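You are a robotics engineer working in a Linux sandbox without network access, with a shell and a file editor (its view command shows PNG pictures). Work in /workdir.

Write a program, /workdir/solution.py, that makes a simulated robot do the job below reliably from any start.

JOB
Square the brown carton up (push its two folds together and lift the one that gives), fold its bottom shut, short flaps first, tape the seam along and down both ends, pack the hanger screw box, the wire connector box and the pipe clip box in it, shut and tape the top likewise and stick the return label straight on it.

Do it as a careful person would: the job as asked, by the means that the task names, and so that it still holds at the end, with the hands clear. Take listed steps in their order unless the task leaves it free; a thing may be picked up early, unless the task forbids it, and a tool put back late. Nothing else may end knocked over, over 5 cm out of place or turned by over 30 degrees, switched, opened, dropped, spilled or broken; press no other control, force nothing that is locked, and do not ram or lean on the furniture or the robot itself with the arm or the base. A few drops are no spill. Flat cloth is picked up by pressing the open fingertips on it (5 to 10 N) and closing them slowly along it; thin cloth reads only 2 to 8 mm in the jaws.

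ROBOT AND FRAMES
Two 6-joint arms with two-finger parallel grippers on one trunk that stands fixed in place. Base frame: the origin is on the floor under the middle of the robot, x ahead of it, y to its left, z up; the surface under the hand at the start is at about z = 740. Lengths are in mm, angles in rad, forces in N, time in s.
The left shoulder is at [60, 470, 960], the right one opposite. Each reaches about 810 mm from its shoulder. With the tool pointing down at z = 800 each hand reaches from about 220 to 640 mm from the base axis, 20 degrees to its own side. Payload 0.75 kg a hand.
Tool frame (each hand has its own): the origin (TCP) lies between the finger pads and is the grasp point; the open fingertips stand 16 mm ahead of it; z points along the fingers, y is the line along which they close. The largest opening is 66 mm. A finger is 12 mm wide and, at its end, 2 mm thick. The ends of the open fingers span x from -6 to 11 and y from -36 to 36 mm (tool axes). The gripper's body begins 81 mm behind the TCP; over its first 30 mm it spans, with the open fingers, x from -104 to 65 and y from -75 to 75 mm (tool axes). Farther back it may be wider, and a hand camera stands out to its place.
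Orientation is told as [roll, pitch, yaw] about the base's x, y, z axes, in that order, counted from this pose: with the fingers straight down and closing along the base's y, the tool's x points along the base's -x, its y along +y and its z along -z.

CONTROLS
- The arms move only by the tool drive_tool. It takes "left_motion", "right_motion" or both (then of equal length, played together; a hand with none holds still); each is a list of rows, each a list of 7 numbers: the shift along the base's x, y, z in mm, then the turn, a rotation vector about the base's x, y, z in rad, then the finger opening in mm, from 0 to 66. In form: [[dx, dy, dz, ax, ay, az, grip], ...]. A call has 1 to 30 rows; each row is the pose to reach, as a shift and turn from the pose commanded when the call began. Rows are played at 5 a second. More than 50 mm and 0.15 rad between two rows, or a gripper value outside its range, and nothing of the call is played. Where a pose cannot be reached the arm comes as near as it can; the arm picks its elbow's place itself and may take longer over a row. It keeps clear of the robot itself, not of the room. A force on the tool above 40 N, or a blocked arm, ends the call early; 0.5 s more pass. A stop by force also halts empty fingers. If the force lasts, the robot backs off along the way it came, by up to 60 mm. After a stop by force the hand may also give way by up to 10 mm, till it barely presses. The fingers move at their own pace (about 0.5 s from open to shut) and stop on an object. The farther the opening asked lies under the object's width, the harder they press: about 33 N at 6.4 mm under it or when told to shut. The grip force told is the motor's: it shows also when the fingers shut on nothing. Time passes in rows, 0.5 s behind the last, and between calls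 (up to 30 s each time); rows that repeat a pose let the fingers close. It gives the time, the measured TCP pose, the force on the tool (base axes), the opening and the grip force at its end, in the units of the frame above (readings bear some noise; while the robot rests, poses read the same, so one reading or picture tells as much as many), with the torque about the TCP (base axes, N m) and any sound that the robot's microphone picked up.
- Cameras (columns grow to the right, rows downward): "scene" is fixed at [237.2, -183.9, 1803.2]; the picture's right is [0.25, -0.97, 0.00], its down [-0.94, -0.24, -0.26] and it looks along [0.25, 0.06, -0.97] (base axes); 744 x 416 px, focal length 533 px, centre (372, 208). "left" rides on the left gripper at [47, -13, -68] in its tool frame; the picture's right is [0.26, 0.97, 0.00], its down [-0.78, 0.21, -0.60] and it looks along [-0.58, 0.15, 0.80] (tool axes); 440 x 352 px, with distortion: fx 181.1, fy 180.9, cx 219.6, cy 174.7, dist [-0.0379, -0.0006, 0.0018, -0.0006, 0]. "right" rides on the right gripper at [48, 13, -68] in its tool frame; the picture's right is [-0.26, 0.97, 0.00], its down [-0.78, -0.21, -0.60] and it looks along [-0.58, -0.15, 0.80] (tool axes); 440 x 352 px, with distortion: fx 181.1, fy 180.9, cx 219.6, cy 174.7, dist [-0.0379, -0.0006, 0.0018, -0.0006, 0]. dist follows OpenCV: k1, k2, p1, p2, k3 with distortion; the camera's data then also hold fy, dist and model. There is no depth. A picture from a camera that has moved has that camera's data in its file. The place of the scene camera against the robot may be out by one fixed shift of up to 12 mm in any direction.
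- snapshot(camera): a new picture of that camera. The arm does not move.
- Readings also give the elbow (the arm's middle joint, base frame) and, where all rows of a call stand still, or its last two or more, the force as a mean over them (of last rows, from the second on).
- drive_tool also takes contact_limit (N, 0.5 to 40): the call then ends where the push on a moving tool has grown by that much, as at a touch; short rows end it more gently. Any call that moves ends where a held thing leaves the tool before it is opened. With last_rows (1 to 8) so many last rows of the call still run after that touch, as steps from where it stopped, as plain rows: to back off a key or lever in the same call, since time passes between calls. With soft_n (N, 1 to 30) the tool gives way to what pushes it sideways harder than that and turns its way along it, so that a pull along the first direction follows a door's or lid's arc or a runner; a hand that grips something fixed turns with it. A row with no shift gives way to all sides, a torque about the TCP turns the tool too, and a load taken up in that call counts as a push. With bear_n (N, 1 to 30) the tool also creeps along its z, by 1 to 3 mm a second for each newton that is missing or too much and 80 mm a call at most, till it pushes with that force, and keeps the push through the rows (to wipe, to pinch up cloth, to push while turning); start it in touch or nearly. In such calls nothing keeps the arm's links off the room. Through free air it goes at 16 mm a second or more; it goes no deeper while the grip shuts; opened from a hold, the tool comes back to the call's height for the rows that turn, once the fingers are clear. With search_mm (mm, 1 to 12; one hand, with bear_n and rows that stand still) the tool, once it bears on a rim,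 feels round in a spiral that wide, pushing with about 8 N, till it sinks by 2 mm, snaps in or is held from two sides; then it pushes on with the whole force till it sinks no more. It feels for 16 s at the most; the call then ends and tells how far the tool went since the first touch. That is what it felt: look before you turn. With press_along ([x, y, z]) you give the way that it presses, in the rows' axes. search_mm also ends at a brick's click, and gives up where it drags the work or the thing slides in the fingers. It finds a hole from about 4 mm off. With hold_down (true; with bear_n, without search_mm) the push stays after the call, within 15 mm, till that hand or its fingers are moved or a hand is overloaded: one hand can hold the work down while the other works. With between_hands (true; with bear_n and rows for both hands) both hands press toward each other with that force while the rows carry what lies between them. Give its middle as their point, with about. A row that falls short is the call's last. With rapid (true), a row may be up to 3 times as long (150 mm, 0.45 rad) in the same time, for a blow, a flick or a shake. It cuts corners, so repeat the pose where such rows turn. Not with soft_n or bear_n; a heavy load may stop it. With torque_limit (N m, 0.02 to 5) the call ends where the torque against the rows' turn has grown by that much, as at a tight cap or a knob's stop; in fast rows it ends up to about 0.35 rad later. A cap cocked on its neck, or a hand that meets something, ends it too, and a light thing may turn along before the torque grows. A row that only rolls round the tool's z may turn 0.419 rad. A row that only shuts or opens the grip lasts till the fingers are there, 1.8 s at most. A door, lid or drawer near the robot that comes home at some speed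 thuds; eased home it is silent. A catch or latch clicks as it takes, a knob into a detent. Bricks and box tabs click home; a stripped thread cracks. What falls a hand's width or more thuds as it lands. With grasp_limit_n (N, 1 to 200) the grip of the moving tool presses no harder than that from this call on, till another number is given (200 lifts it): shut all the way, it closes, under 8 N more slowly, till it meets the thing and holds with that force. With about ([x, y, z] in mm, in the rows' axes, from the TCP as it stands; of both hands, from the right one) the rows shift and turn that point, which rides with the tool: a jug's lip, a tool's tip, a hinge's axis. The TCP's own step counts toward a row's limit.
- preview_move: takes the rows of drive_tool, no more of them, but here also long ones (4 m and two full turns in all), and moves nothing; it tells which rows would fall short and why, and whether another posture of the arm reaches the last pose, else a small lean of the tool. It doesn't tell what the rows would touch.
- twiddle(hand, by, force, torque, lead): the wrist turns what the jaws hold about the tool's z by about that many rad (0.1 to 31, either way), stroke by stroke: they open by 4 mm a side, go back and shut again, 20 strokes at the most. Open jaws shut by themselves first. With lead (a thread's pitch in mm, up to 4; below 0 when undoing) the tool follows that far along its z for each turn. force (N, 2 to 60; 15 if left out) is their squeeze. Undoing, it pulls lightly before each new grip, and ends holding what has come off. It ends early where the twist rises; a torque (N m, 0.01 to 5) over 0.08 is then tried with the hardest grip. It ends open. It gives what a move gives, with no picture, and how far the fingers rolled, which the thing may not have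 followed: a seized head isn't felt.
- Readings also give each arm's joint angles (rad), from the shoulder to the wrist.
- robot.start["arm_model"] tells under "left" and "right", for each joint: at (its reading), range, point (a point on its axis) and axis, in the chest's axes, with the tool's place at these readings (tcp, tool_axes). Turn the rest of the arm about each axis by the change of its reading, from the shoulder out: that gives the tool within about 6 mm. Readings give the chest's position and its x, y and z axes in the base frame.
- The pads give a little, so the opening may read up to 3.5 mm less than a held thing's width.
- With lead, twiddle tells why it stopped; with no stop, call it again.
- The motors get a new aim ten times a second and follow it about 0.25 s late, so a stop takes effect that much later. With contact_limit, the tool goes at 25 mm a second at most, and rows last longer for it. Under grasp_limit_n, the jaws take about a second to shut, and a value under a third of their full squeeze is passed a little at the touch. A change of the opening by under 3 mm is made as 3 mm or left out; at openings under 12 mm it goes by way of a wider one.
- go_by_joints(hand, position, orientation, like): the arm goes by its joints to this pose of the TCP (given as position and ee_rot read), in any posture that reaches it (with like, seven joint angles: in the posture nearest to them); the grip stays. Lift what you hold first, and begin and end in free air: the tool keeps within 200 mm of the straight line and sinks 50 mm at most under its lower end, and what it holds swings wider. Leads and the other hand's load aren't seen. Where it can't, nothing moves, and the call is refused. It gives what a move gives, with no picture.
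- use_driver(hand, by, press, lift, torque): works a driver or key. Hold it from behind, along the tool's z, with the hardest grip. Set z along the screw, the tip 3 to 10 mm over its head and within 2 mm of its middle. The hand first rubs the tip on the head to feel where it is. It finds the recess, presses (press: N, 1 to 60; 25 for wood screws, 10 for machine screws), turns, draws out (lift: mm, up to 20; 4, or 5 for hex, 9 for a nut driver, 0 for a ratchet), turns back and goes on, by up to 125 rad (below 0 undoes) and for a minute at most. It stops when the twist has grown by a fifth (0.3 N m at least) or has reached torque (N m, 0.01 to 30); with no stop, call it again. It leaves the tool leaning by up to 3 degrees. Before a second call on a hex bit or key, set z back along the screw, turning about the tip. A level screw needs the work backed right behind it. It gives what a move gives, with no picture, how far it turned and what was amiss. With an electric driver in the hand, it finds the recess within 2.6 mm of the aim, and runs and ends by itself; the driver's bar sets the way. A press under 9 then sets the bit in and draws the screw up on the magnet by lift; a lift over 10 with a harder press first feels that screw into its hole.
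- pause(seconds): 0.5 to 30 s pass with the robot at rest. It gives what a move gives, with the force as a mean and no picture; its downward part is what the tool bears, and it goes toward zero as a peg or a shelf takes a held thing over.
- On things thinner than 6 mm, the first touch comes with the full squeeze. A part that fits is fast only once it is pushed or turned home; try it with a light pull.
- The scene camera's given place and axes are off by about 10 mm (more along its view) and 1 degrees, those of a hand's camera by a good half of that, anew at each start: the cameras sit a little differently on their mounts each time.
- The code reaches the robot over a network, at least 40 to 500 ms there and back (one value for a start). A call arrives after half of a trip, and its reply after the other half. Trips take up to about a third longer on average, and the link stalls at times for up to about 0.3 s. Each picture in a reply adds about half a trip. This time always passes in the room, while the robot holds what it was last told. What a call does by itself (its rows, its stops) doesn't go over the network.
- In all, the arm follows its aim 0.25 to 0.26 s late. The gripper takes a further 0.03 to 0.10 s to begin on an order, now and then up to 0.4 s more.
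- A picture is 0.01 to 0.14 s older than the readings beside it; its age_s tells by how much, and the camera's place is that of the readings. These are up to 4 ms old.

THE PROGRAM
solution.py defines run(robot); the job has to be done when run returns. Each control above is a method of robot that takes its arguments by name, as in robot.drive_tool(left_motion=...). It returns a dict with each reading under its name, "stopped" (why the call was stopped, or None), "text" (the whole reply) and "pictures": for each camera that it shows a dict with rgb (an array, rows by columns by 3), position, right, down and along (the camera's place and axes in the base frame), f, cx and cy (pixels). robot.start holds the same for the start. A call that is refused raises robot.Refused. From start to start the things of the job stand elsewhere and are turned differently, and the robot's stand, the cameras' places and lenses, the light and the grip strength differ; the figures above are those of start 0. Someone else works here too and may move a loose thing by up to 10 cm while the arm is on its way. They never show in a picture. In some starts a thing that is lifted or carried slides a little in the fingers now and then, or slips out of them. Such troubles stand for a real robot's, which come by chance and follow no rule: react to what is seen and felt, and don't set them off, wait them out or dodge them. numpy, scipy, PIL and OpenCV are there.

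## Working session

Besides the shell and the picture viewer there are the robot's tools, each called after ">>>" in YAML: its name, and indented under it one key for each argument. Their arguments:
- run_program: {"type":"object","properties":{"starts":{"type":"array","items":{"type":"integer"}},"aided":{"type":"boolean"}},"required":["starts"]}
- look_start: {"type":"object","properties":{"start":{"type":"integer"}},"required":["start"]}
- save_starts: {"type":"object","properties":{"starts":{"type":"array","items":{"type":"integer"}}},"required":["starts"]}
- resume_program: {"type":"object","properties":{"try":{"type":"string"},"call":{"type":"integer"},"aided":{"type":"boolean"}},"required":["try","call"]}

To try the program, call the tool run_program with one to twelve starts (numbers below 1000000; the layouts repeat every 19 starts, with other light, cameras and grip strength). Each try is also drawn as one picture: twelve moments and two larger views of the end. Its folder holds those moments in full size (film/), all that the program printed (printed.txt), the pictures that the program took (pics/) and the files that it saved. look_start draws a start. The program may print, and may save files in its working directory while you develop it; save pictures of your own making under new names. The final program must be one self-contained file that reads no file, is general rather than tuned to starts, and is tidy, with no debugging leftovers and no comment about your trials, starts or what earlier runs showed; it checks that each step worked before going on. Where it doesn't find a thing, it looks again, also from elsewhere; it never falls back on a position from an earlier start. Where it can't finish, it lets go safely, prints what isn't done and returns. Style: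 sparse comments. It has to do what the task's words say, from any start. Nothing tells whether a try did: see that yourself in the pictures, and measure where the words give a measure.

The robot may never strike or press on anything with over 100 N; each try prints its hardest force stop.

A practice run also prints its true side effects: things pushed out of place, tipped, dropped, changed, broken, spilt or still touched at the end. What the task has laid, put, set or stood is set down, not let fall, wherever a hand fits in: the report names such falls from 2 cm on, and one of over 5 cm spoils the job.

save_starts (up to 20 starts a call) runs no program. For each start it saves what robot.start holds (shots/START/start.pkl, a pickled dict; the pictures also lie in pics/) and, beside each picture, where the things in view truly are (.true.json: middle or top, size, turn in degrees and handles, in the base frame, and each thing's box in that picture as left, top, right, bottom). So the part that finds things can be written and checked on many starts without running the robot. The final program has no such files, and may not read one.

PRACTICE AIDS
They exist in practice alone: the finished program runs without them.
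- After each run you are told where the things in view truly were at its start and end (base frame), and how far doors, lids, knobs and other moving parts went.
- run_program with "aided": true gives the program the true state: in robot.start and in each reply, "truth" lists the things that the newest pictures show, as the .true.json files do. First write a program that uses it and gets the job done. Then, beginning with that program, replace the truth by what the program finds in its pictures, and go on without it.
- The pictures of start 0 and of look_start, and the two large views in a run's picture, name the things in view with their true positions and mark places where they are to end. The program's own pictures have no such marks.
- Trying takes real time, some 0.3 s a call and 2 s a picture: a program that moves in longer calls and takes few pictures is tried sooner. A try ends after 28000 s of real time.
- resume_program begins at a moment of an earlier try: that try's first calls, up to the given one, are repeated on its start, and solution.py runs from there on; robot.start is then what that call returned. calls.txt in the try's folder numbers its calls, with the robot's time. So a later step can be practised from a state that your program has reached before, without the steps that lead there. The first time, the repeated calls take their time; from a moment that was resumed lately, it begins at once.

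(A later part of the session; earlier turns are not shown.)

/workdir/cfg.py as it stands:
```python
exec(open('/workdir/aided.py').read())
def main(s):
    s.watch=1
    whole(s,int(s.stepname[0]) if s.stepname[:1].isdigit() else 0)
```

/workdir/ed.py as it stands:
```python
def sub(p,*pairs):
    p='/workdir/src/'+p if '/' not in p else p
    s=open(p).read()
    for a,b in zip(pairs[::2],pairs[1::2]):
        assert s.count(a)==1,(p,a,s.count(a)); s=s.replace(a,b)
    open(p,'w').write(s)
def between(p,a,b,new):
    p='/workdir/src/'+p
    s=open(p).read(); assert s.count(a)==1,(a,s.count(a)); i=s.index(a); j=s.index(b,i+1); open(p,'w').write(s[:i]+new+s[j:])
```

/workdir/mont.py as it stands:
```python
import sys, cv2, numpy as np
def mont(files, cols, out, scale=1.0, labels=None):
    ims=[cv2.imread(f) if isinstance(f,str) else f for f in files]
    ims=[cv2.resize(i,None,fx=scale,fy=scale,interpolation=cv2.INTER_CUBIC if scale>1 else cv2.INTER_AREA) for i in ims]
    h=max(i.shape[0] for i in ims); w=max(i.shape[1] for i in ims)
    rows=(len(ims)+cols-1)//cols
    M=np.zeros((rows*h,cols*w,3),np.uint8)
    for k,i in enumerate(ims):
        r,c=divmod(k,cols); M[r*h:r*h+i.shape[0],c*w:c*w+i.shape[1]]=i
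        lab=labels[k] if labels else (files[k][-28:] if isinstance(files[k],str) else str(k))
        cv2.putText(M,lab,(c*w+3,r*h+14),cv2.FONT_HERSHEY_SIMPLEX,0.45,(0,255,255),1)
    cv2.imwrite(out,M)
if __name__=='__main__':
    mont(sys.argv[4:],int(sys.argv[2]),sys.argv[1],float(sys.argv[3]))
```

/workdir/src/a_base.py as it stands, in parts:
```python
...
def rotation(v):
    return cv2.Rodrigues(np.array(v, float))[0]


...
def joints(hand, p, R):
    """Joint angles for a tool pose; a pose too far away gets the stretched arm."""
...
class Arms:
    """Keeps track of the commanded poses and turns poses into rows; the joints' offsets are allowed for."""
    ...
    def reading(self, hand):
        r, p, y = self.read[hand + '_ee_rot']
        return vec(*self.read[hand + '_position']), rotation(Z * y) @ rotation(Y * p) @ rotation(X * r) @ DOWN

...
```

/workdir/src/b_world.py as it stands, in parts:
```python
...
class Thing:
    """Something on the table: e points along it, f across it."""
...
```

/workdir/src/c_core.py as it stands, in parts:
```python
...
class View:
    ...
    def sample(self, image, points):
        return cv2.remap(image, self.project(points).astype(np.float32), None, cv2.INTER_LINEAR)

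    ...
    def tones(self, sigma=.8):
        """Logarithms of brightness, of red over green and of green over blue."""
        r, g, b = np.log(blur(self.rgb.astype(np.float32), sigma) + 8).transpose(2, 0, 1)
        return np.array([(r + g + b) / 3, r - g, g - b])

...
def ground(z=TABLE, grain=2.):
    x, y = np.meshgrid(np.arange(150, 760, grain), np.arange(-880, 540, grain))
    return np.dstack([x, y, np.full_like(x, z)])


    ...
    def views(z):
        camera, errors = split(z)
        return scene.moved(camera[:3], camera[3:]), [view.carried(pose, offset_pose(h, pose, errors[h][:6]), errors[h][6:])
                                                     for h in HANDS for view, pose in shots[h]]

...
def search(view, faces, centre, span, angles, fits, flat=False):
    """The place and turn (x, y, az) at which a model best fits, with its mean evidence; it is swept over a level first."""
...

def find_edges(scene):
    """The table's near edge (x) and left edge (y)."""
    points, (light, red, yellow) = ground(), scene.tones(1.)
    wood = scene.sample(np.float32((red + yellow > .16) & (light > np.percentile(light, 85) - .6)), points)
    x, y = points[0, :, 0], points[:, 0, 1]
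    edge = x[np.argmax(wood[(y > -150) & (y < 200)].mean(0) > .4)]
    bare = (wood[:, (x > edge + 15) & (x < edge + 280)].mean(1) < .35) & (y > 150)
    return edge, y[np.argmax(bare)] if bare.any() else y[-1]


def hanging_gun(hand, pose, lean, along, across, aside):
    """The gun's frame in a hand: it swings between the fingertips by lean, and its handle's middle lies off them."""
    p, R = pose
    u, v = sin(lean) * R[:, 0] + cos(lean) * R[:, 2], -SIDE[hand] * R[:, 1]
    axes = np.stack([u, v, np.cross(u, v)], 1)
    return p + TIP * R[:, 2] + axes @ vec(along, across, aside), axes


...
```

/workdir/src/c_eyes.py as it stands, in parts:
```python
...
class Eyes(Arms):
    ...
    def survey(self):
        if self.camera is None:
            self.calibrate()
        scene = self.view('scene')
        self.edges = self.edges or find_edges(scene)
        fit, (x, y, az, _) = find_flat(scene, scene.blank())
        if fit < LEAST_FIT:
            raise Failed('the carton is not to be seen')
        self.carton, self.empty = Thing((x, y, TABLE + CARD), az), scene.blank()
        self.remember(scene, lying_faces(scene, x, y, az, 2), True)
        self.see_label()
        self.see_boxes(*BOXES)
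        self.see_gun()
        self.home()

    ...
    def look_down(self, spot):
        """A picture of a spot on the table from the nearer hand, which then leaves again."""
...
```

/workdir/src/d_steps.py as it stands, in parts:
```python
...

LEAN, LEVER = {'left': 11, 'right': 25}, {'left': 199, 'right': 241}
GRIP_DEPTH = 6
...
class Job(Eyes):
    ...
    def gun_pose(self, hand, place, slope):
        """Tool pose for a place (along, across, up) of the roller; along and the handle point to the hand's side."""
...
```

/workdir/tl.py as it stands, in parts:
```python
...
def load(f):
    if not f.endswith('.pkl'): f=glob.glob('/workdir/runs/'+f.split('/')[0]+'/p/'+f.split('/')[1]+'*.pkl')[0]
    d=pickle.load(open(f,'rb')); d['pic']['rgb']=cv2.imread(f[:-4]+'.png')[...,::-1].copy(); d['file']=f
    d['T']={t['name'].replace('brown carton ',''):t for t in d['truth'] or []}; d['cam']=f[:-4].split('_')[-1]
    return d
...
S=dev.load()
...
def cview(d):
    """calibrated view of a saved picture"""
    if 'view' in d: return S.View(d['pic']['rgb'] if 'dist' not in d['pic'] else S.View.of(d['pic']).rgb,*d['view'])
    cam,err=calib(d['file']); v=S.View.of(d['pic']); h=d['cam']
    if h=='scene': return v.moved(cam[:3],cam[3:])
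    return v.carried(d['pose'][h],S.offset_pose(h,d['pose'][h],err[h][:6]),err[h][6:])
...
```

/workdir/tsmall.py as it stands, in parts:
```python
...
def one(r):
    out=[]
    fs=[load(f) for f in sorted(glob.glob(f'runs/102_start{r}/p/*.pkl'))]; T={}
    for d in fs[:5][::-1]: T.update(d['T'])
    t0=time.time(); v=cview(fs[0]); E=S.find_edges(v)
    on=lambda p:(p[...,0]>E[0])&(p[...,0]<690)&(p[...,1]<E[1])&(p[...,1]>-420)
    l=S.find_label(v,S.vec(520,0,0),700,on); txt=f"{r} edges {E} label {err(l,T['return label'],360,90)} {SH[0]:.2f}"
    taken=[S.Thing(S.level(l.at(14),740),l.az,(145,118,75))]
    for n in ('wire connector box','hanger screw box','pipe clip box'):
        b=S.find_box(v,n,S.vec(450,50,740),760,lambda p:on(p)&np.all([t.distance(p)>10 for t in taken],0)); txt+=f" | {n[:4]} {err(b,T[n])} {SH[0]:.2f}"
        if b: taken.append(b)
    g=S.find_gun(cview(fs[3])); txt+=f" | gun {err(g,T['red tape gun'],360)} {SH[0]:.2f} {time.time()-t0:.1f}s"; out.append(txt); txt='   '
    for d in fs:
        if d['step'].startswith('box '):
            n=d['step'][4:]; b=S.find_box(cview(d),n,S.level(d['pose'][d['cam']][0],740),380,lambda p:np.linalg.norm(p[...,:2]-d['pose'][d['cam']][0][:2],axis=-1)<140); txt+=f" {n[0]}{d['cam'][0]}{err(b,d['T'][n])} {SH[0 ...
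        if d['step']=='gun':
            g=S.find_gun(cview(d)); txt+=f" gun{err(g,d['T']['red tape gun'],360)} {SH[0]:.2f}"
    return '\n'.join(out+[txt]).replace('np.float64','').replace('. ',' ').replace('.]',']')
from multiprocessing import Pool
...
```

```bash
cd /workdir && cat > tedge.py <<'E'
from tl import *
import sys,re
best={}
for f in sorted(glob.glob('/workdir/runs/*/p/0021_scene.pkl'),key=os.path.getmtime):
    best[int(re.search(r'start(\d+)',f)[1])]=f
out=[];lab=[]
want=[int(a) for a in sys.argv[1:]]
for s in sorted(best,key=lambda s:(s%19,s)):
    d=load(best[s])
    if 'view' not in d: continue
    v=cview(d); e=S.find_edges(v); print(s%19,s,e[0],e[1],end=' | ')
    if s in want:
        im=v.sample(v.rgb,S.ground())[...,::-1].astype(np.uint8).copy()
        cv2.line(im,(int((e[0]-150)/2),0),(int((e[0]-150)/2),2000),(0,255,0)); cv2.line(im,(0,int((e[1]+880)/2)),(400,int((e[1]+880)/2)),(0,255,0))
        out.append(im[::-1][:450].copy()); lab.append(str(s))
if out: mont(out,5,'v/a.png',1,lab)
E
python3 tedge.py 47 42 23 44 25 45 46 41 40 50
```

```text
0 0 288.0 352.0 | 0 19 286.0 352.0 | 0 38 286.0 352.0 | 1 1 276.0 452.0 | 1 20 278.0 450.0 | 1 39 274.0 430.0 | 2 2 232.0 446.0 | 2 21 228.0 404.0 | 2 40 234.0 438.0 | 3 3 280.0 302.0 | 3 22 280.0 300.0 | 3 41 280.0 300.0 | 4 4 280.0 236.0 | 4 23 280.0 306.0 | 4 42 280.0 228.0 | 5 5 328.0 450.0 | 5 24 326.0 452.0 | 5 43 326.0 450.0 | 6 6 184.0 306.0 | 6 25 184.0 236.0 | 6 44 186.0 286.0 | 7 7 226.0 252.0 | 7 26 226.0 252.0 | 7 45 226.0 250.0 | 8 8 326.0 354.0 | 8 27 326.0 352.0 | 8 46 328.0 356.0 | 9 28 286.0 406.0 | 9 47 182.0 158.0 | 10 48 284.0 356.0 | 11 49 336.0 460.0 | 12 50 276.0 356.0 | 13 13 278.0 402.0 | 13 32 278.0 402.0 | 13 51 278.0 402.0 | 14 14 274.0 400.0 | 14 33 276.0 398.0 | 14 52 276.0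 400.0 | 15 53 282.0 352.0 | 16 16 234.0 354.0 | 16 35 234.0 358.0 | 16 54 232.0 356.0 | 17 17 286.0 356.0 | 17 55 284.0 354.0 | 
```

View /workdir/v/a.png

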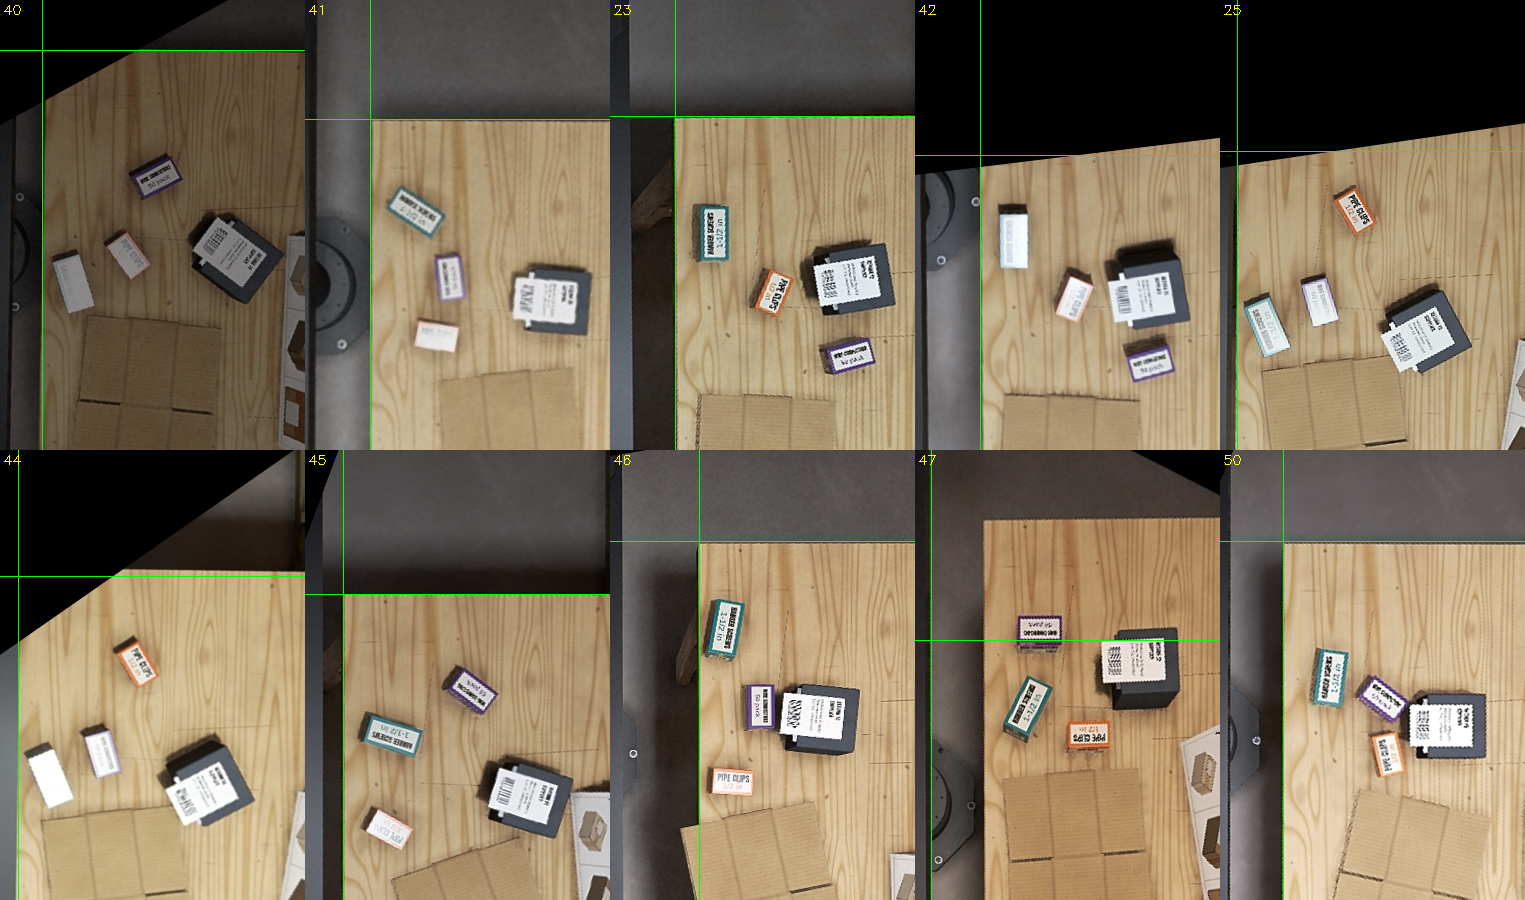

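```bash
cd /workdir && awk '/^== 9/{f=1} f' runs/127_start40/log.txt | cut -c1-190 | head -48; for r in runs/12[47]_start*; do echo -n "${r##*/}: "; grep '^base\|^== [1389]\|slipped from the hands' $r/log.txt | sed -E "s/^== ([0-9]).*/[\1]/; s/base .'left': //; s/, 'right': //; s/False/F/g; s/True/T/g; s/[ }]//g; s/Trouble.*/X/" | tr '\n' ' ' | cut -c1-170; echo; done
```

```text
== 9 stick the label on @call 763 pics 198 clock 1400 real 1997 cpu 86
  standing (387,27,793) 94 moved (-1,-0) err ? l96 r95 f90 b89 [87.8]
   share 0.82 [584.9  39.4 -37.3]
#766 L(289,470,1084) lag(1,0,6) F(3,-1,-3) g66 R(259,-569,1086) lag(1,-1,4) F(6,-3,3) g66
left -15 -90 [350. -70.   0.] 90
base {'left': (0, True), 'right': (0, True)}
#767 L(375,200,861) lag(-5,-14,1) F(3,-1,4) g60 R(400,-146,860) lag(-0,-4,4) F(2,-0,4) g60
#768 L(371,197,827) lag(4,-4,6) F(-6,2,4) g60 R(395,-143,828) lag(3,2,3) F(-4,-3,3) g60
#769 L(375,195,830) lag(4,-4,6) F(-5,2,3) g60 R(396,-141,829) lag(5,4,6) F(-5,-3,2) g60
#770 L(377,174,831) lag(4,-3,4) F(-3,2,3) g60 R(396,-121,830) lag(4,4,5) F(-8,-4,5) g60
#771 L(387,164,828) lag(-7,7,8) F(-9,14,4) g60 R(404,-113,826) lag(-4,-4,9) F(-6,-14,4) g60 bear10
#772 L(389,164,826) lag(-9,7,9) F(-9,16,5) g60 R(406,-113,825) lag(-6,-4,10) F(-6,-15,5) g60 bear10
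span 250.9 [array([123.4,  12.1,  -5.3]), array([-127.5,    9.6,   -6.4])]
#773 L(362,74,831) lag(-23,-5,8) F(-7,21,4) g60 R(344,-203,830) lag(-4,-7,7) F(8,-8,-7) g60 bear10
#774 L(361,69,827) lag(-22,-7,8) F(-6,21,6) g60 R(344,-208,829) lag(-5,-5,5) F(4,-9,-2) g60 bear8
  standing (398,-69,793) 87 moved (48,1) err (2,-6,-1) l96/90 r95/90 f90/90 b89/90 [87.8]
#776 L(321,61,816) lag(-36,-1,20) F(7,12,-10) g60 R(313,-208,827) lag(-15,-7,7) F(9,-15,-8) g60 bear8
  standing (399,-72,793) 88 moved (1,-3) err (3,-6,-1) l96/90 r95/90 f90/90 b89/90 [87.8]
#778 L(239,31,828) lag(-8,31,8) F(5,-6,-7) g60 R(251,-181,832) lag(2,-33,1) F(6,2,-7) g60 bear8
Trouble: the carton slipped from the hands.

#779 L(239,52,1016) lag(3,6,-8) F(-1,-0,-6) g60 R(247,-200,1013) lag(-0,3,14) F(0,1,-5) g60
#780 L(289,465,1094) lag(2,12,2) F(1,0,-4) g60 R(261,-569,1089) lag(2,2,-6) F(1,0,-4) g60
  standing (405,-62,793) 82 moved (6,10) err ? l96 r95 f90 b89 []
   share 0.82 [585.   39.3 -37.3]
#785 L(291,469,1088) lag(-1,0,3) F(3,-1,2) g60 R(258,-570,1086) lag(2,0,5) F(-2,2,-3) g60
left 15 90 [ 365. -270.    0.] 80
base {'left': (0, False), 'right': (0, True)}
#786 L(424,116,851) lag(-1,-15,5) F(-7,3,5) g60 R(379,-234,860) lag(2,-6,2) F(2,-0,3) g60
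#787 L(425,110,823) lag(4,-5,5) F(-8,5,5) g60 R(376,-230,828) lag(4,2,2) F(-6,-2,4) g60
#788 L(429,106,826) lag(4,-4,5) F(-8,4,5) g60 R(380,-228,829) lag(5,3,5) F(-6,-3,3) g60
#789 L(426,86,826) lag(3,-4,5) F(-8,4,6) g60 R(382,-207,830) lag(5,3,5) F(-6,-3,4) g60
#790 L(433,76,825) lag(-4,6,6) F(-12,16,7) g61 R(391,-200,826) lag(-4,-4,9) F(-8,-14,5) g60 bear10
#791 L(434,76,825) lag(-4,6,6) F(-10,14,7) g61 R(392,-200,825) lag(-4,-5,9) F(-8,-13,5) g60 bear10
span 249.8 [array([124.5,   9.6,  -1.8]), array([-125.3,    7.8,   -6.5])]
#792 L(440,-122,823) lag(-60,-10,8) F(-9,29,6) g60 R(338,-388,835) lag(-7,-20,3) F(4,-12,-6) g60 bear10
#793 L(435,-142,824) lag(-60,-10,5) F(-10,29,6) g60 R(331,-408,834) lag(-4,-18,-1) F(-4,-8,4) g60 bear8 {'left hand out of reach, approached as far as the arm can': 'row 5 (row 5: joint 2 at
  standing (398,-278,793) 76 moved (33,-8) err (-3,-6,-1) l96/90 r95/90 f90/90 b89/90 [87.8]
#795 L(414,-132,820) lag(-21,-1,6) F(19,2,-5) g59 R(310,-400,831) lag(-4,-3,3) F(3,-18,-6) g60 bear8
  standing (379,-270,793) 75 moved (-19,8) err (-3,-4,-1) l96/90 r95/90 f90/90 b89/90 [87.8]
#797 L(410,-131,820) lag(-41,1,5) F(-7,8,3) g60 R(309,-400,831) lag(-7,-5,3) F(-2,-1,0) g60 bear8 !!stopped in row 3 (left hand): the arm was blocked (hand on something o
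#798 L(417,-132,822) lag(-7,1,-2) F(-11,16,6) g60 R(313,-399,831) lag(-4,-1,0) F(-2,-5,1) g60 bear3
#799 L(425,-90,809) lag(1,7,11) F(11,-12,-9) g60 R(306,-439,832) lag(-1,-10,-1) F(-5,4,4) g60
#800 L(430,-74,969) lag(-0,5,-4) F(5,-7,-5) g60 R(305,-459,986) lag(-2,4,12) F(-0,2,-6) g60
#801 L(294,467,1114) lag(-1,13,-19) F(6,-0,4) g60 R(262,-574,1086) lag(-4,12,1) F(-0,0,-5) g60
SLIDE from (405,-62,793) 82 to (365,-270,793) 80
  standing (382,-270,793) 74 moved (3,-0) err (-2,-6,0) l96 r95/90 f90/90 b89/90 [87.7]
== take @call 804 pics 207 clock 1493 real 2131 cpu 98
124_start38: [1] (240,F)(120,F) [3] (315,T)(60,F) [8] (0,F)(0,F) [9] (0,F)(0,F) 

124_start39: [1] (240,F)(120,F) [3] (300,F)(60,F) [8] [9] (0,F)(0,F) 

124_start41: [1] (240,T)(120,F) X (0,F)(0,F) (0,F)(0,F) (0,F)(0,F) (0,F)(0,F) (0,F)(0,F) (0,F)(0,F) 

124_start42: [1] (240,T)(120,F) X (0,F)(0,F) (0,F)(0,F) (0,F)(0,F) (0,F)(0,F) (0,F)(0,F) (0,F)(0,F) 

124_start43: [1] (240,F)(120,F) [3] (270,F)(60,F) (0,F)(0,F) [8] [9] (0,F)(0,F) 

124_start44: [1] (120,F)(120,F) X (120,F)(120,F) (0,F)(0,F) [3] (210,T)(60,F) (0,T)(0,F) (0,T)(0,F) (0,T)(0,F) (0,T)(0,F) [8] (0,F)(0,F) [9] (0,F)(0,T) 

124_start45: [1] (120,F)(120,F) (120,F)(120,F) (0,F)(0,F) (0,F)(0,F) (0,F)(0,F) (0,F)(0,F) (0,F)(0,F) 

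124_start46: [1] (285,F)(105,F) (0,F)(0,F) (0,F)(0,T) (0,F)(0,F) (0,F)(0,F) (0,F)(0,F) (0,F)(0,F) 

124_start48: [1] (240,F)(120,F) [3] (315,T)(60,F) [8] [9] (0,F)(0,F) 

124_start49: [1] (240,F)(120,F) (0,F)(0,F) [3] (300,F)(60,F) (0,F)(0,F) [8] (0,F)(0,F) [9] (0,F)(0,F) 

124_start52: [1] (285,F)(120,F) (0,F)(0,F) (0,F)(0,F) (0,F)(0,F) (0,F)(0,F) (0,F)(0,F) 

124_start54: [1] (285,F)(120,F) [3] (300,F)(60,F) (0,F)(0,F) [8] [9] (0,F)(0,F) 

127_start40: [1] (240,F)(120,F) [3] (300,F)(60,F) [8] [9] (0,T)(0,T) X (0,F)(0,T) 

127_start41: [1] (270,T)(120,F) X (180,T)(180,F) 

127_start42: [1] (270,T)(120,F) X (180,T)(180,F) 

127_start44: 
127_start45: [1] (270,T)(120,F) X (0,T)(180,F) X (0,T)(180,F) (0,T)(180,F) X (0,T)(180,F) X (0,T)(180,F) X (0,T)(180,F) X 

127_start46: [1] (285,F)(105,F) (180,F)(180,F) [3] (300,T)(60,F) (0,T)(0,T) (0,T)(0,T) (0,T)(0,T) [8] (0,T)(0,T) [9] (0,F)(0,T) 

127_start47: 
127_start50: [1] (240,F)(120,F) (180,F)(180,F) 

127_start51: [1] (240,F)(120,F) [3] (315,F)(60,F) [8] 

127_start52: [1] (300,F)(120,F) 

127_start53: [1] (240,F)(120,F) (0,T)(180,F) [3] (315,T)(60,F) [8] [9] (0,F)(0,T) 

127_start55: [1] (240,F)(120,F) [3] (300,T)(60,F) [8] [9] (0,T)(0,F) 
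```

```bash
cd /workdir && awk '/^== take/{f=1} f' runs/127_start40/log.txt | cut -c1-210 | head -24; grep -h -A14 '^base.*(0, \|^base.*(180, ' runs/12[47]_start{38,39,43,48,49,53,54,55}/log.txt | grep 'SLIDE\|span\|standing' | cut -c1-110 | head -50
```

```text
== take @call 804 pics 207 clock 1493 real 2131 cpu 98
#805 L(501,89,822) lag(11,-24,23) F(-5,5,5) g30
#806 L(503,87,820) lag(-0,-7,10) F(-5,5,5) g30
#807 L(501,84,820) lag(1,-6,11) F(-5,6,4) g30
   share 0.81 [584.5  39.2 -37. ]
#809 L(535,65,821) lag(5,-1,10) F(-6,7,5) g30
#810 L(540,69,820) lag(4,-2,10) F(-5,6,3) g30
#811 L(541,69,823) lag(2,-2,6) F(-8,6,6) g0
#812 L(512,92,936) lag(0,3,18) F(7,-8,-6) g0
== lay @call 812 pics 208 clock 1512 real 2151 cpu 98
  standing (383,-270,793) 74 moved (1,1) err (-2,-6,0) l96/90 r95/90 f90/90 b89/90 [87.7]
#814 L(351,-212,935) lag(-11,-3,-2) F(-9,15,2) g0 {'left hand out of reach, approached as far as the arm can': 'row 19 (row 19: joint 6 at its end (1 is at the shoulder); short by 5.0 mm and 0.052 rad
Trouble: an arm was stopped on its way.

#815 L(351,-194,1001) lag(2,6,13) F(10,-16,-3) g0 R(250,-577,1085) lag(1,-0,-0) F(-1,-1,-1) g60
#816 L(312,446,1102) lag(-7,18,-3) F(7,-2,4) g0 R(259,-569,1088) lag(1,-1,3) F(2,-0,-2) g60
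#817 L(297,460,1103) lag(-7,10,-13) F(7,0,4) g0 R(259,-569,1088) lag(1,-1,2) F(1,0,-2) g60
  standing (382,-269,793) 74 moved (-1,1) err (-2,-5,0) l96 r95/90 f90/90 b89/90 [87.7]
#821 L(386,-171,973) lag(2,-11,6) F(-6,10,2) g0
#822 L(354,-212,945) lag(-5,-7,8) F(-10,16,3) g0 {'left hand out of reach, approached as far as the arm can': 'row 3 (row 3: joint 6 at its end (1 is at the shoulder); short by 11.0 mm and 0.035 rad)
Trouble: an arm was stopped on its way.

#823 L(357,-194,999) lag(-1,7,15) F(12,-18,-3) g0 R(250,-576,1087) lag(1,1,0) F(0,-1,0) g60
#824 L(313,451,1098) lag(-6,12,0) F(8,-0,4) g0 R(258,-570,1087) lag(2,-0,4) F(-1,1,-2) g60
span 251.6 [array([123.8,   6.3,  -2.4]), array([-127.9,    7.9,   -1.6])]
  standing (406,12,793) 90 moved (11,2) err (6,-1,1) l96/96 r95/90 f90/90 b90/90 [90.4]
  standing (405,9,793) 89 moved (-2,-2) err (7,0,0) l96/96 r95/90 f90/90 b90/90 [90.4]
span 251.5 [array([126.1,   8.2,   0.3]), array([-125.4,    5.9,   -0.1])]
  standing (428,171,793) 93 moved (18,1) err (7,-3,-1) l96/96 r95/90 f90/90 b90/90 [90.4]
  standing (419,172,793) 93 moved (-9,0) err (8,-2,-0) l96/96 r95/90 f90/90 b90/90 [90.4]
span 248.3 [array([124.2,   6.3,   0.5]), array([-124.1,    6.6,    0.3])]
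  standing (389,-202,793) 87 moved (19,-2) err (-2,1,1) l93/96 r95/90 f90/90 b90/90 [90.2]
  standing (379,-201,793) 87 moved (-11,2) err (-3,1,1) l93/96 r95/90 f90/90 b90/90 [90.2]
span 249.2 [array([125.4,  10.8,  -0.8]), array([-123.8,   11. ,   -0.9])]
  standing (432,10,793) 90 moved (17,0) err (-6,-2,-1) l0/-0 r0/0 f0/-1 b-20 [87.9]
  standing (425,11,793) 90 moved (-6,1) err (-5,-1,-0) l0/-0 r0/0 f0/-1 b-20 [87.9]
span 248.4 [array([125. ,   7.2,  -2.4]), array([-123.4,    7. ,   -1.1])]
  standing (441,-153,793) 86 moved (21,-3) err (-7,-3,0) l94/96 r95/90 f90/90 b90/90 [87.9]
  standing (428,-152,793) 86 moved (-13,1) err (-7,-4,-0) l94/96 r95/90 f90/90 b90/90 [87.9]
span 251.5 [array([125. ,   5.5,  -1. ]), array([-126.6,    7.3,   -1.7])]
  standing (390,-149,793) 88 moved (15,1) err (7,4,1) l99/96 r95/90 f86/90 b90/90 [90.7]
  standing (385,-150,793) 87 moved (-5,-0) err (6,4,0) l99/96 r95/90 f86/90 b90/90 [90.7]
span 251.8 [array([124.8,  12.8,  -0.2]), array([-126.9,   13.5,   -0.8])]
  standing (448,-42,875) 90 moved (18,-2) err (8,2,0) l-1/-0 r0/-0 f0 b0/0 [89.5]
  standing (435,-39,875) 90 moved (-13,3) err (5,3,0) l-1/-0 r0/-0 f0/1 b0 [90.7]
span 251.4 [array([125.7,  10.2,  -0.3]), array([-125.6,    9.7,   -1. ])]
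  standing (435,9,793) 91 moved (15,-1) err (5,3,1) l0/-0 r0/-1 f0/-1 b-20 [88.1]
  standing (429,11,793) 90 moved (-6,2) err (5,3,0) l0/-0 r0/-1 f0/-1 b-20 [88.1]
span 251.6 [array([127.5,   8.8,  -0.4]), array([-124.1,    8.5,    3.7])]
  standing (435,11,793) 91 moved (15,1) err (6,3,1) l97/96 r95/90 f90/90 b91/90 [88.2]
  standing (431,9,793) 91 moved (-5,-3) err (7,5,1) l97/96 r95/90 f90/90 b91/90 [88.2]
span 251.3 [array([125.2,   6.3,  -0.2]), array([-126.1,    9.1,   -2.5])]
  standing (449,-104,793) 87 moved (19,-4) err (6,1,2) l97/96 r95/90 f90/90 b90/90 [88.2]
  standing (440,-102,793) 88 moved (-9,2) err (7,2,1) l97/96 r95/90 f90/90 b90/90 [88.2]
span 248.2 [array([123.7,   4. , -13.4]), array([-124.3,    9.6,   -3.1])]
  standing (396,-60,875) 90 moved (1,0) err (3,5,0) l94/95 r99/93 f89/90 b90/90 [89.2]
SLIDE from (380,-19,875) 97 to (395,-60,875) 90
span 247.4 [array([121.9,   5.1,  -1.3]), array([-125.3,   14.7,   -5.4])]
  standing (412,-218,793) 87 moved (27,2) err (2,7,1) l95/90 r95/90 f90/90 b90/90 [87.7]
  standing (406,-218,793) 86 moved (-7,-0) err (2,8,0) l95/90 r95/90 f90/90 b90/90 [87.7]
span 249.3 [array([124.3,   9.7,  -0.1]), array([-125. ,    5.4,   -0.9])]
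  standing (362,-20,793) 95 moved (12,-0) err (2,4,1) l0/-0 r0/0 f0/-1 b-14 [88.0]
  standing (360,-19,793) 95 moved (-2,2) err (4,3,0) l0/-0 r0/0 f0/-1 b-14 [88.0]
span 248.3 [array([122.9,   4.7,  -1.2]), array([-125.5,    4.6,   -0.6])]
  standing (368,-240,793) 86 moved (18,0) err (6,6,2) l95/96 r95/90 f91/90 b87/90 [88.0]
  standing (363,-241,793) 85 moved (-5,-1) err (5,5,1) l95/96 r95/90 f91/90 b87/90 [88.0]
span 249.7 [array([123.8,   6.7,  -5.7]), array([-125.9,    8.5,   -0.4])]
  standing (389,214,793) 93 moved (14,4) err (3,4,-0) l96/96 r95/90 f90/90 b90/90 [91.6]
  standing (388,211,793) 93 moved (-2,-3) err (2,2,0) l96/96 r95/90 f90/90 b90/90 [91.6]
```

```bash
cd /workdir && grep -n 'Trouble' runs/127_start44/log.txt | head -2; grep -A200 '^  edges' runs/127_start44/log.txt | cut -c1-170 | sed -n '1p;32,62p'; echo; grep -B12 -A6 -m1 '!!' runs/124_start44/log.txt | cut -c1-170
```

```text
127:Trouble: the hanger screw box could not be picked up.
169:Trouble: the hanger screw box could not be picked up.
  edges (186,286) carton (381,-307,744) 97 label (526,-130,815) 27 gun (441,-675,740) 14 ['(245,-109)', '(347,-62)', '(417,110)']
#75 L(293,469,1099) lag(-6,-14,-11) F(8,-1,5) g66
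#76 R(346,-62,849) lag(-1,15,-4) F(1,3,5) g66
   share 0.59 [347.  -62.1 106. ]
#78 R(348,-62,801) lag(-1,0,-2) F(2,3,4) g66
#79 R(347,-62,773) lag(-0,0,-2) F(1,3,4) g66 cont18
#80 R(348,-63,772) lag(0,0,-1) F(1,2,7) g51
#81 R(343,-68,832) lag(6,5,19) F(-1,0,-8) g51
#82 R(299,1,920) lag(0,3,4) F(-8,-16,-2) g51
#83 R(300,2,795) lag(-1,2,-1) F(0,4,3) g51
#84 R(300,2,786) lag(-0,4,1) F(-1,-1,3) g51
#85 R(300,4,772) lag(-0,2,0) F(2,3,4) g51
#86 R(300,3,770) lag(0,3,3) F(3,6,1) g66
#87 R(298,-2,813) lag(3,7,20) F(0,-1,-6) g66
#88 R(299,1,874) lag(2,5,19) F(2,0,-6) g66
#89 R(264,-570,1093) lag(-1,-16,-3) F(6,-3,4) g66
#90 L(300,5,854) lag(8,16,-5) F(0,-2,4) g66
   share 0.50 [301.4   3.5  89.7]
#92 L(301,4,802) lag(2,-2,-8) F(1,-2,4) g66
#93 L(301,4,775) lag(1,-2,-8) F(2,-3,4) g66 cont18
#94 L(301,4,774) lag(1,-2,-8) F(0,0,7) g51
#95 L(297,10,831) lag(3,-8,15) F(0,-0,-8) g51
#96 L(564,273,926) lag(-2,-7,-2) F(-6,2,-0) g51
#97 L(605,257,799) lag(4,-2,-5) F(-20,8,4) g51
#98 L(617,249,786) lag(3,-3,-4) F(-19,8,2) g51
#99 L(612,249,773) lag(1,-1,-5) F(21,-8,6) g51
#100 L(609,250,770) lag(4,-2,-1) F(2,-1,1) g66
#101 L(602,254,811) lag(7,-4,17) F(10,-4,-5) g66
#102 L(565,269,878) lag(2,-4,10) F(21,-7,-0) g66
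#103 L(294,470,1098) lag(-7,-15,-10) F(7,1,5) g66
#104 R(245,-108,851) lag(-1,14,-5) F(1,2,4) g66
   share 0.55 [ 244.7 -109.6  112.7]

#86 L(626,245,773) lag(7,-3,-0) F(-13,6,3) g51
#87 L(626,245,773) lag(6,-3,-0) F(-9,3,3) g66
#88 L(625,246,814) lag(7,-5,19) F(0,0,-7) g66
#89 L(622,248,877) lag(3,-4,16) F(8,-2,-4) g66
#90 L(234,-82,829) lag(13,-7,14) F(7,-17,-5) g66
   share 0.53 [ 243.4 -110.4  112. ]
#92 L(243,-110,814) lag(2,-6,0) F(-6,16,2) g66
#93 L(246,-112,805) lag(-1,-5,-3) F(-2,9,2) g66
#94 L(244,-112,803) lag(-1,-3,-4) F(2,-5,3) g66
#95 L(245,-111,777) lag(-2,-4,-5) F(1,2,5) g66 cont18
#96 L(244,-112,776) lag(-2,-3,-5) F(2,-8,6) g54
#97 L(241,-103,822) lag(-0,-13,29) F(1,-2,-11) g54
#98 L(237,-89,813) lag(307,235,119) F(-4,12,-3) g54 !!stopped in row 3 (left hand): the force on the tool passed its limit a
Trouble: an arm was stopped on its way.

#99 L(236,-89,923) lag(-4,5,20) F(2,-3,-10) g54
#100 R(261,-569,1090) lag(0,-0,-0) F(0,-0,-0) g56
#101 R(260,-571,1090) lag(-0,1,0) F(2,-1,3) g56
#103 L(331,234,931) lag(-12,9,-10) F(9,-10,-4) g54
```

```bash
cd /workdir && sed -n 108,128p runs/127_start44/log.txt | cut -c1-170
```

```text
   share 0.56 [ 244.5 -109.1  112.3]
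#113 R(244,-109,802) lag(-1,0,-1) F(2,2,4) g66
#114 R(244,-109,795) lag(-0,0,-22) F(1,2,3) g66 cont18 {'right hand out of reach, approached as far as the arm can': "row 2 (row 2: the arm would meet the robot's body; s
#115 R(241,-113,881) lag(5,3,14) F(-1,-1,-6) g66
#116 R(244,-108,846) lag(-0,-1,0) F(0,3,4) g66
   share 0.56 [ 244.8 -110.   112.2]
#118 R(244,-110,801) lag(0,-1,1) F(0,3,5) g66
#119 R(245,-110,789) lag(0,-1,-15) F(1,3,3) g66 cont18 {'right hand out of reach, approached as far as the arm can': "row 2 (row 2: the arm would meet the robot's body; s
#120 R(243,-115,876) lag(4,4,14) F(-0,-0,-7) g66
#121 R(245,-111,848) lag(-1,1,-2) F(1,2,3) g66
   share 0.56 [ 244.9 -109.5  112.4]
#123 R(245,-110,801) lag(-2,2,-1) F(1,2,4) g66
#124 R(245,-110,789) lag(-2,2,-17) F(3,4,4) g66 cont18 {'right hand out of reach, approached as far as the arm can': "row 2 (row 2: the arm would meet the robot's body; s
#125 R(242,-114,875) lag(6,4,14) F(0,-1,-6) g66
#126 R(245,-110,846) lag(-1,1,-0) F(0,3,5) g66
   share 0.56 [ 244.7 -109.1  112.6]
#128 R(245,-109,802) lag(-1,0,-1) F(1,2,4) g66
#129 R(244,-109,792) lag(-0,0,-18) F(2,3,5) g66 cont18 {'right hand out of reach, approached as far as the arm can': "row 2 (row 2: the arm would meet the robot's body; s
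#130 R(242,-114,878) lag(5,4,14) F(0,0,-7) g66
Trouble: the hanger screw box could not be picked up.
```

```bash
cd /workdir && cat > /tmp/t1.py <<'E'
import dev,numpy as np
S=dev.load()
from sol import *
j=Job.__new__(Job)
for c in ((395,-60,875),(380,-20,875),(430,-40,875),(350,-120,875),(395,0,793),(430,10,793),(360,-20,793)):
  for az in (85,95):
    j.carton=Thing(c,az); s=f'{c} {az} '
    for lean in (20,28,34,40,46):
        j.nose=vec(200*sin(lean),31,16+200*cos(lean))
        q=np.array([joints('left',*j.gun_pose('left',(a,0,u),sl)) for a,u,sl in ((-12,150,18),(-12,100,18),(-12,40,18),(52,40,18),(114,40,14),(152,40,9),(141,10,4))])
        s+=f' | {lean}: j4 {q[:,3].min():.2f}..{q[:,3].max():.2f} j5 {q[:,4].max():.2f}'
    print(s)
E
PYTHONPATH=. python3 /tmp/t1.py; grep -A3 '^== strip2' runs/127_start5[0235]/log.txt | grep standing | cut -c1-80
```

```text
runs/127_start50/log.txt-  standing (362,-39,875) 91 moved (-19,19) err (-4,-0,-
runs/127_start50/log.txt-  standing (382,-63,875) 89 moved (0,0) err (-5,0,-0) l
runs/127_start50/log.txt-  standing (377,-66,875) 90 moved (-0,-2) err (-5,0,-1)
runs/127_start52/log.txt-  standing (353,-107,875) 94 moved (-9,18) err (-6,-2,-
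runs/127_start53/log.txt-  standing (381,-16,875) 96 moved (-20,28) err (2,7,0) 
runs/127_start53/log.txt-  standing (390,-60,875) 90 moved (-0,1) err (2,5,-0) l
runs/127_start53/log.txt-  standing (408,19,793) 89 moved (-0,5) err (1,5,1) l95
runs/127_start55/log.txt-  standing (372,-28,875) 87 moved (-22,22) err (6,7,1) 
runs/127_start55/log.txt-  standing (398,10,793) 94 moved (-2,8) err (4,5,0) l96Traceback (most recent call last):
  File "/tmp/t1.py", line 2, in <module>
    S=dev.load()
  File "/workdir/dev.py", line 8, in load
    for f in sorted(glob.glob('/workdir/src/[a-z]_*.py')): exec(compile(open(f).read(),f,'exec'),m.__dict__)
                                                           ~~~~^^^^^^^^^^^^^^^^^^^^^^^^^^^^^^^^^^^^^^^^^^^^^
  File "/workdir/src/a_base.py", line 5, in <module>
    import cv2
ModuleNotFoundError: No module named 'cv2'
```

```bash
cd /workdir && PYTHONPATH=.:$PYTHONPATH python3 /tmp/t1.py
```

```text
(395, -60, 875) 85  | 20: j4 -1.83..-1.44 j5 1.42 | 28: j4 -2.09..-1.53 j5 1.37 | 34: j4 -2.36..-1.66 j5 1.34 | 40: j4 -2.69..-1.95 j5 1.32 | 46: j4 -3.05..-2.28 j5 1.32
(395, -60, 875) 95  | 20: j4 -2.22..-1.50 j5 1.40 | 28: j4 -2.66..-1.68 j5 1.39 | 34: j4 -3.07..-2.26 j5 1.40 | 40: j4 -3.13..2.84 j5 1.42 | 46: j4 -3.06..2.79 j5 1.44
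(380, -20, 875) 85  | 20: j4 -1.79..-1.43 j5 1.48 | 28: j4 -2.03..-1.52 j5 1.43 | 34: j4 -2.27..-1.62 j5 1.40 | 40: j4 -2.58..-1.83 j5 1.38 | 46: j4 -2.93..-2.11 j5 1.38
(380, -20, 875) 95  | 20: j4 -2.13..-1.48 j5 1.45 | 28: j4 -2.53..-1.59 j5 1.44 | 34: j4 -2.93..-2.00 j5 1.45 | 40: j4 -2.94..2.95 j5 1.48 | 46: j4 -2.81..2.93 j5 1.52
(430, -40, 875) 85  | 20: j4 -1.73..-1.41 j5 1.43 | 28: j4 -1.96..-1.50 j5 1.37 | 34: j4 -2.19..-1.60 j5 1.33 | 40: j4 -2.47..-1.79 j5 1.31 | 46: j4 -2.81..-2.17 j5 1.29
(430, -40, 875) 95  | 20: j4 -2.05..-1.48 j5 1.39 | 28: j4 -2.42..-1.61 j5 1.37 | 34: j4 -2.78..-1.90 j5 1.36 | 40: j4 -2.83..3.12 j5 1.37 | 46: j4 -2.79..3.09 j5 1.38
(350, -120, 875) 85  | 20: j4 -2.05..-1.47 j5 1.35 | 28: j4 -2.42..-1.60 j5 1.33 | 34: j4 -2.79..-1.90 j5 1.32 | 40: j4 -2.87..3.10 j5 1.32 | 46: j4 -2.86..3.05 j5 1.33
(350, -120, 875) 95  | 20: j4 -2.64..-1.53 j5 1.38 | 28: j4 -2.95..3.07 j5 1.40 | 34: j4 -3.00..2.92 j5 1.42 | 40: j4 -3.11..2.93 j5 1.43 | 46: j4 1.72..2.92 j5 1.44
(395, 0, 793) 85  | 20: j4 -1.92..-1.52 j5 1.50 | 28: j4 -2.18..-1.67 j5 1.48 | 34: j4 -2.40..-1.81 j5 1.48 | 40: j4 -2.63..-1.95 j5 1.50 | 46: j4 -2.87..-2.12 j5 1.54
(395, 0, 793) 95  | 20: j4 -2.30..-1.68 j5 1.51 | 28: j4 -2.62..-1.86 j5 1.55 | 34: j4 -2.88..-2.02 j5 1.61 | 40: j4 -3.13..-2.21 j5 1.70 | 46: j4 -3.12..2.91 j5 1.81
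(430, 10, 793) 85  | 20: j4 -1.83..-1.51 j5 1.50 | 28: j4 -2.07..-1.65 j5 1.46 | 34: j4 -2.28..-1.78 j5 1.45 | 40: j4 -2.50..-1.92 j5 1.46 | 46: j4 -2.74..-2.08 j5 1.47
(430, 10, 793) 95  | 20: j4 -2.17..-1.66 j5 1.49 | 28: j4 -2.47..-1.84 j5 1.51 | 34: j4 -2.72..-2.00 j5 1.55 | 40: j4 -2.97..-2.17 j5 1.61 | 46: j4 -2.96..3.07 j5 1.68
(360, -20, 793) 85  | 20: j4 -2.06..-1.57 j5 1.50 | 28: j4 -2.34..-1.73 j5 1.50 | 34: j4 -2.57..-1.88 j5 1.52 | 40: j4 -2.82..-2.03 j5 1.56 | 46: j4 -3.07..-2.21 j5 1.62
(360, -20, 793) 95  | 20: j4 -2.48..-1.74 j5 1.54 | 28: j4 -2.83..-1.94 j5 1.62 | 34: j4 -3.09..-2.13 j5 1.72 | 40: j4 -3.10..2.94 j5 1.86 | 46: j4 -2.98..2.92 j5 2.01
```

```bash
cd /workdir && cat > /tmp/t1.py <<'E'
import dev,numpy as np,pickle
S=dev.load()
from sol import *
r=pickle.load(open('shots/3/start.pkl','rb'))
class Rb: start=r
a=Arms(Rb)
for h in HANDS:
    q=joints(h,*a.reading(h)); print(h,np.round(q,3).tolist(),r[h+'_joint angles'])
    m=r['arm_model'][h]; js=m['joints'] if isinstance(m,dict) else m
    R=np.eye(3); ax=[]
    for A,x in zip((Z,Y,Y,Z,Y,Z),q): R=R@rotation(A*x); ax.append(R@A)
    ax.insert(2,0*Z)
    print([(np.round(np.dot(j['axis'],u),2),j['range']) for j,u in zip(js,ax)])
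E
PYTHONPATH=.:$PYTHONPATH python3 /tmp/t1.py; grep -A14 -m1 'Trouble: the tape does not' runs/127_start52/log.txt | cut -c1-220
```

```text
left [-1.018, 0.868, 0.467, -0.002, 1.826, -1.012] [1.018, 0.871, 0.0, 0.463, 0.002, 1.827, 1.012]
Trouble: the tape does not take.

#379 L(340,66,1149) lag(1,6,24) F(1,-2,-5) g22
#380 R(359,-219,999) lag(10,3,22) F(1,0,-7) g66
#381 R(259,-574,1078) lag(8,-9,24) F(7,-3,3) g66
#383 L(339,64,1157) lag(-68,-158,51) F(-12,-2,-4) g22 R(268,-543,1101) lag(6,284,187) F(-6,2,-6) g66 {'left hand out of reach, approached as far as the arm can': 'row 1 (row 1: joint 4 at its end (1 is at the shoulder); 
Trouble: an arm was stopped on its way.

#384 L(339,62,1292) lag(2,4,-5) F(-9,7,-13) g22
#385 R(269,-545,1102) lag(-0,-1,-0) F(-5,3,-6) g66
#386 R(263,-569,1093) lag(-3,-1,-0) F(7,-3,5) g66
#388 L(340,62,1293) lag(-70,-157,-85) F(-8,5,-13) g22 R(269,-543,1102) lag(5,284,186) F(-5,2,-6) g66 {'left hand out of reach, approached as far as the arm can': 'row 1 (row 1: joint 4 at its end (1 is at the shoulder); 
Trouble: an arm was stopped on its way.

#389 L(279,151,1425) lag(-0,8,-2) F(-5,3,-18) g22Traceback (most recent call last):
  File "/tmp/t1.py", line 9, in <module>
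    m=r['arm_model'][h]; js=m['joints'] if isinstance(m,dict) else m
                            ~^^^^^^^^^^
KeyError: 'joints'
```

```bash
cd /workdir && sed -i "s/js=m\['joints'\] if isinstance(m,dict) else m/js=[dict(axis=x,range=g) for x,g in zip(m['axis'],m['range'])]/" /tmp/t1.py && PYTHONPATH=.:$PYTHONPATH python3 /tmp/t1.py 2>&1 | sed 's/np.float64//g'
```

```text
left [-1.018, 0.868, 0.467, -0.002, 1.826, -1.012] [1.018, 0.871, 0.0, 0.463, 0.002, 1.827, 1.012]
[((-1.0), [-3.05433, 3.05433]), ((1.0), [-1.81514, 1.22173]), ((0.0), [0.0, 0.0]), ((1.0), [0.03491, 3.10669]), ((-1.0), [-3.05433, 3.05433]), ((1.0), [-1.8326, 2.19911]), ((-1.0), [-3.05433, 3.05433])]
right [0.38, -0.154, 1.853, 0.002, 1.455, 0.38] [0.38, -0.152, 0.0, 1.85, 0.002, 1.456, 0.379]
[((1.0), [-3.05433, 3.05433]), ((1.0), [-1.81514, 1.22173]), ((0.0), [0.0, 0.0]), ((1.0), [0.03491, 3.10669]), ((1.0), [-3.05433, 3.05433]), ((1.0), [-1.8326, 2.19911]), ((1.0), [-3.05433, 3.05433])]
```

```bash
cd /workdir && cat ed.py && cat > /tmp/e1.py <<'E'
from ed import sub
import re
s=open('/workdir/src/c_core.py').read()
a=s.index('def find_edges'); b=s.index('def hanging_gun')
s=s[:a]+'''def find_edges(*views):
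    """The table's near edge (x) and left edge (y)."""
    points, wood = ground(), False
    x, y = points[0, :, 0], points[:, 0, 1]
    middle = (abs(points[..., 0] - 460) < 100) & (abs(points[..., 1] - 80) < 130)
    for view in views:
        light, red, yellow = (view.sample(tone, points) for tone in view.tones(1.))
        warm = red + yellow
        wood |= (warm > .55 * np.percentile(warm[middle], 70)) & (light > np.percentile(light[middle], 60) - .6)
    edge = x[np.cumsum(.5 - wood[(y > -150) & (y < 200)].mean(0)).argmax()]
    return edge, y[np.cumsum(wood[:, (x > edge + 15) & (x < edge + 300)].mean(1) - .3).argmax()]


'''+s[b:]
open('/workdir/src/c_core.py','w').write(s)
sub('c_eyes.py','self.edges = self.edges or find_edges(scene)','self.edges = self.edges or find_edges(scene, self.look_down(vec(400, 220, TABLE)))')
E
PYTHONPATH=.:$PYTHONPATH python3 /tmp/e1.py && sed -i "s|v=cview(d); e=S.find_edges(v); print(s%19,s,e\[0\],e\[1\],end=' . ')|v=cview(d); w=cview(load(best[s].replace('0021_scene','0006_left'))); e=S.find_edges(v,w); print(s%19,s,*['%.0f'%x for x in (*S.find_edges(v),*e)],end=' \| ')|" tedge.py && python3 tedge.py
```

```text
def sub(p,*pairs):
    p='/workdir/src/'+p if '/' not in p else p
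    s=open(p).read()
    for a,b in zip(pairs[::2],pairs[1::2]):
        assert s.count(a)==1,(p,a,s.count(a)); s=s.replace(a,b)
    open(p,'w').write(s)
def between(p,a,b,new):
    p='/workdir/src/'+p
    s=open(p).read(); assert s.count(a)==1,(a,s.count(a)); i=s.index(a); j=s.index(b,i+1); open(p,'w').write(s[:i]+new+s[j:])
0 0 286 350 286 390 | 0 19 286 350 284 392 | 0 38 284 350 284 374 | 1 1 274 450 274 450 | 1 20 276 448 276 448 | 1 39 274 430 274 440 | 2 2 232 444 232 532 | 2 21 758 -880 226 538 | 2 40 232 438 232 538 | 3 3 278 300 278 322 | 3 22 280 298 280 326 | 3 41 278 298 278 328 | 4 4 278 238 278 280 | 4 23 278 304 278 304 | 4 42 278 230 278 276 | 5 5 326 448 312 454 | 5 24 324 450 324 460 | 5 43 324 450 316 450 | 6 6 182 302 182 302 | 6 25 182 238 182 296 | 6 44 186 298 186 298 | 7 7 224 250 224 250 | 7 26 224 250 224 250 | 7 45 224 250 224 250 | 8 8 326 352 326 352 | 8 27 324 350 324 350 | 8 46 326 352 326 352 | 9 28 284 404 284 404 | 9 47 286 402 286 408 | 10 48 282 352 282 354 | 11 49 334 456 310 456 | 12 50 274 352 274 352 | 13 13 276 400 276 400 | 13 32 278 400 278 400 | 13 51 276 400 276 402 | 14 14 274 396 274 424 | 14 33 276 396 276 414 | 14 52 274 400 274 406 | 15 53 280 350 280 350 | 16 16 232 354 232 354 | 16 35 232 356 232 356 | 16 54 232 354 232 356 | 17 17 284 356 284 356 | 17 55 284 352 284 362 | /workdir/src/c_core.py:510: RuntimeWarning: Mean of empty slice.
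  return edge, y[np.cumsum(wood[:, (x > edge + 15) & (x < edge + 300)].mean(1) - .3).argmax()]
numpy/_core/_methods.py:136: RuntimeWarning: invalid value encountered in divide
  ret = um.true_divide(
```

```bash
cd /workdir && cat > /tmp/e1.py <<'E'
from ed import *
between('c_core.py','def find_edges','def hanging_gun','''def find_edges(*views):
    """The table's near edge (x) and left edge (y); a later picture counts where the earlier ones end."""
    points = ground()
    x, y, wood = points[0, :, 0], points[:, 0, 1], np.zeros(points.shape[:2])
    middle = (abs(points[..., 0] - 460) < 100) & (abs(points[..., 1] - 80) < 130)
    for view in views[::-1]:
        light, red, yellow = (view.sample(tone, points) for tone in view.tones(1.))
        warm, shown = red + yellow, view.sample(np.ones(view.shape, np.float32), points) > .99
        wood[shown] = ((warm > .55 * np.percentile(warm[middle], 70)) & (light > np.percentile(light[middle], 60) - .6))[shown]
    edge = x[np.cumsum(.5 - wood[(y > -150) & (y < 200)].mean(0)).argmax()]
    return edge, y[np.cumsum(wood[:, (x > edge + 15) & (x < edge + 300)].mean(1) * (y > 0) - .3 * (y > 0)).argmax()]


''')
E
PYTHONPATH=.:$PYTHONPATH python3 /tmp/e1.py; python3 tedge.py 21 2 40 42 25 2>/dev/null | tr '|' '\n' | awk '$3!=$5||$4!=$6' | tr '\n' '|'; ls -d runs/*start21/p/0021*
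```

```text
 1 39 274 430 274 440 | 2 40 232 438 232 538 | 4 4 278 238 278 280 | 4 42 278 228 278 276 | 6 25 182 238 182 296 |runs/119_start21/p/0021_scene.pkl
runs/119_start21/p/0021_scene.png
runs/120_start21/p/0021_scene.pkl
runs/120_start21/p/0021_scene.png
```

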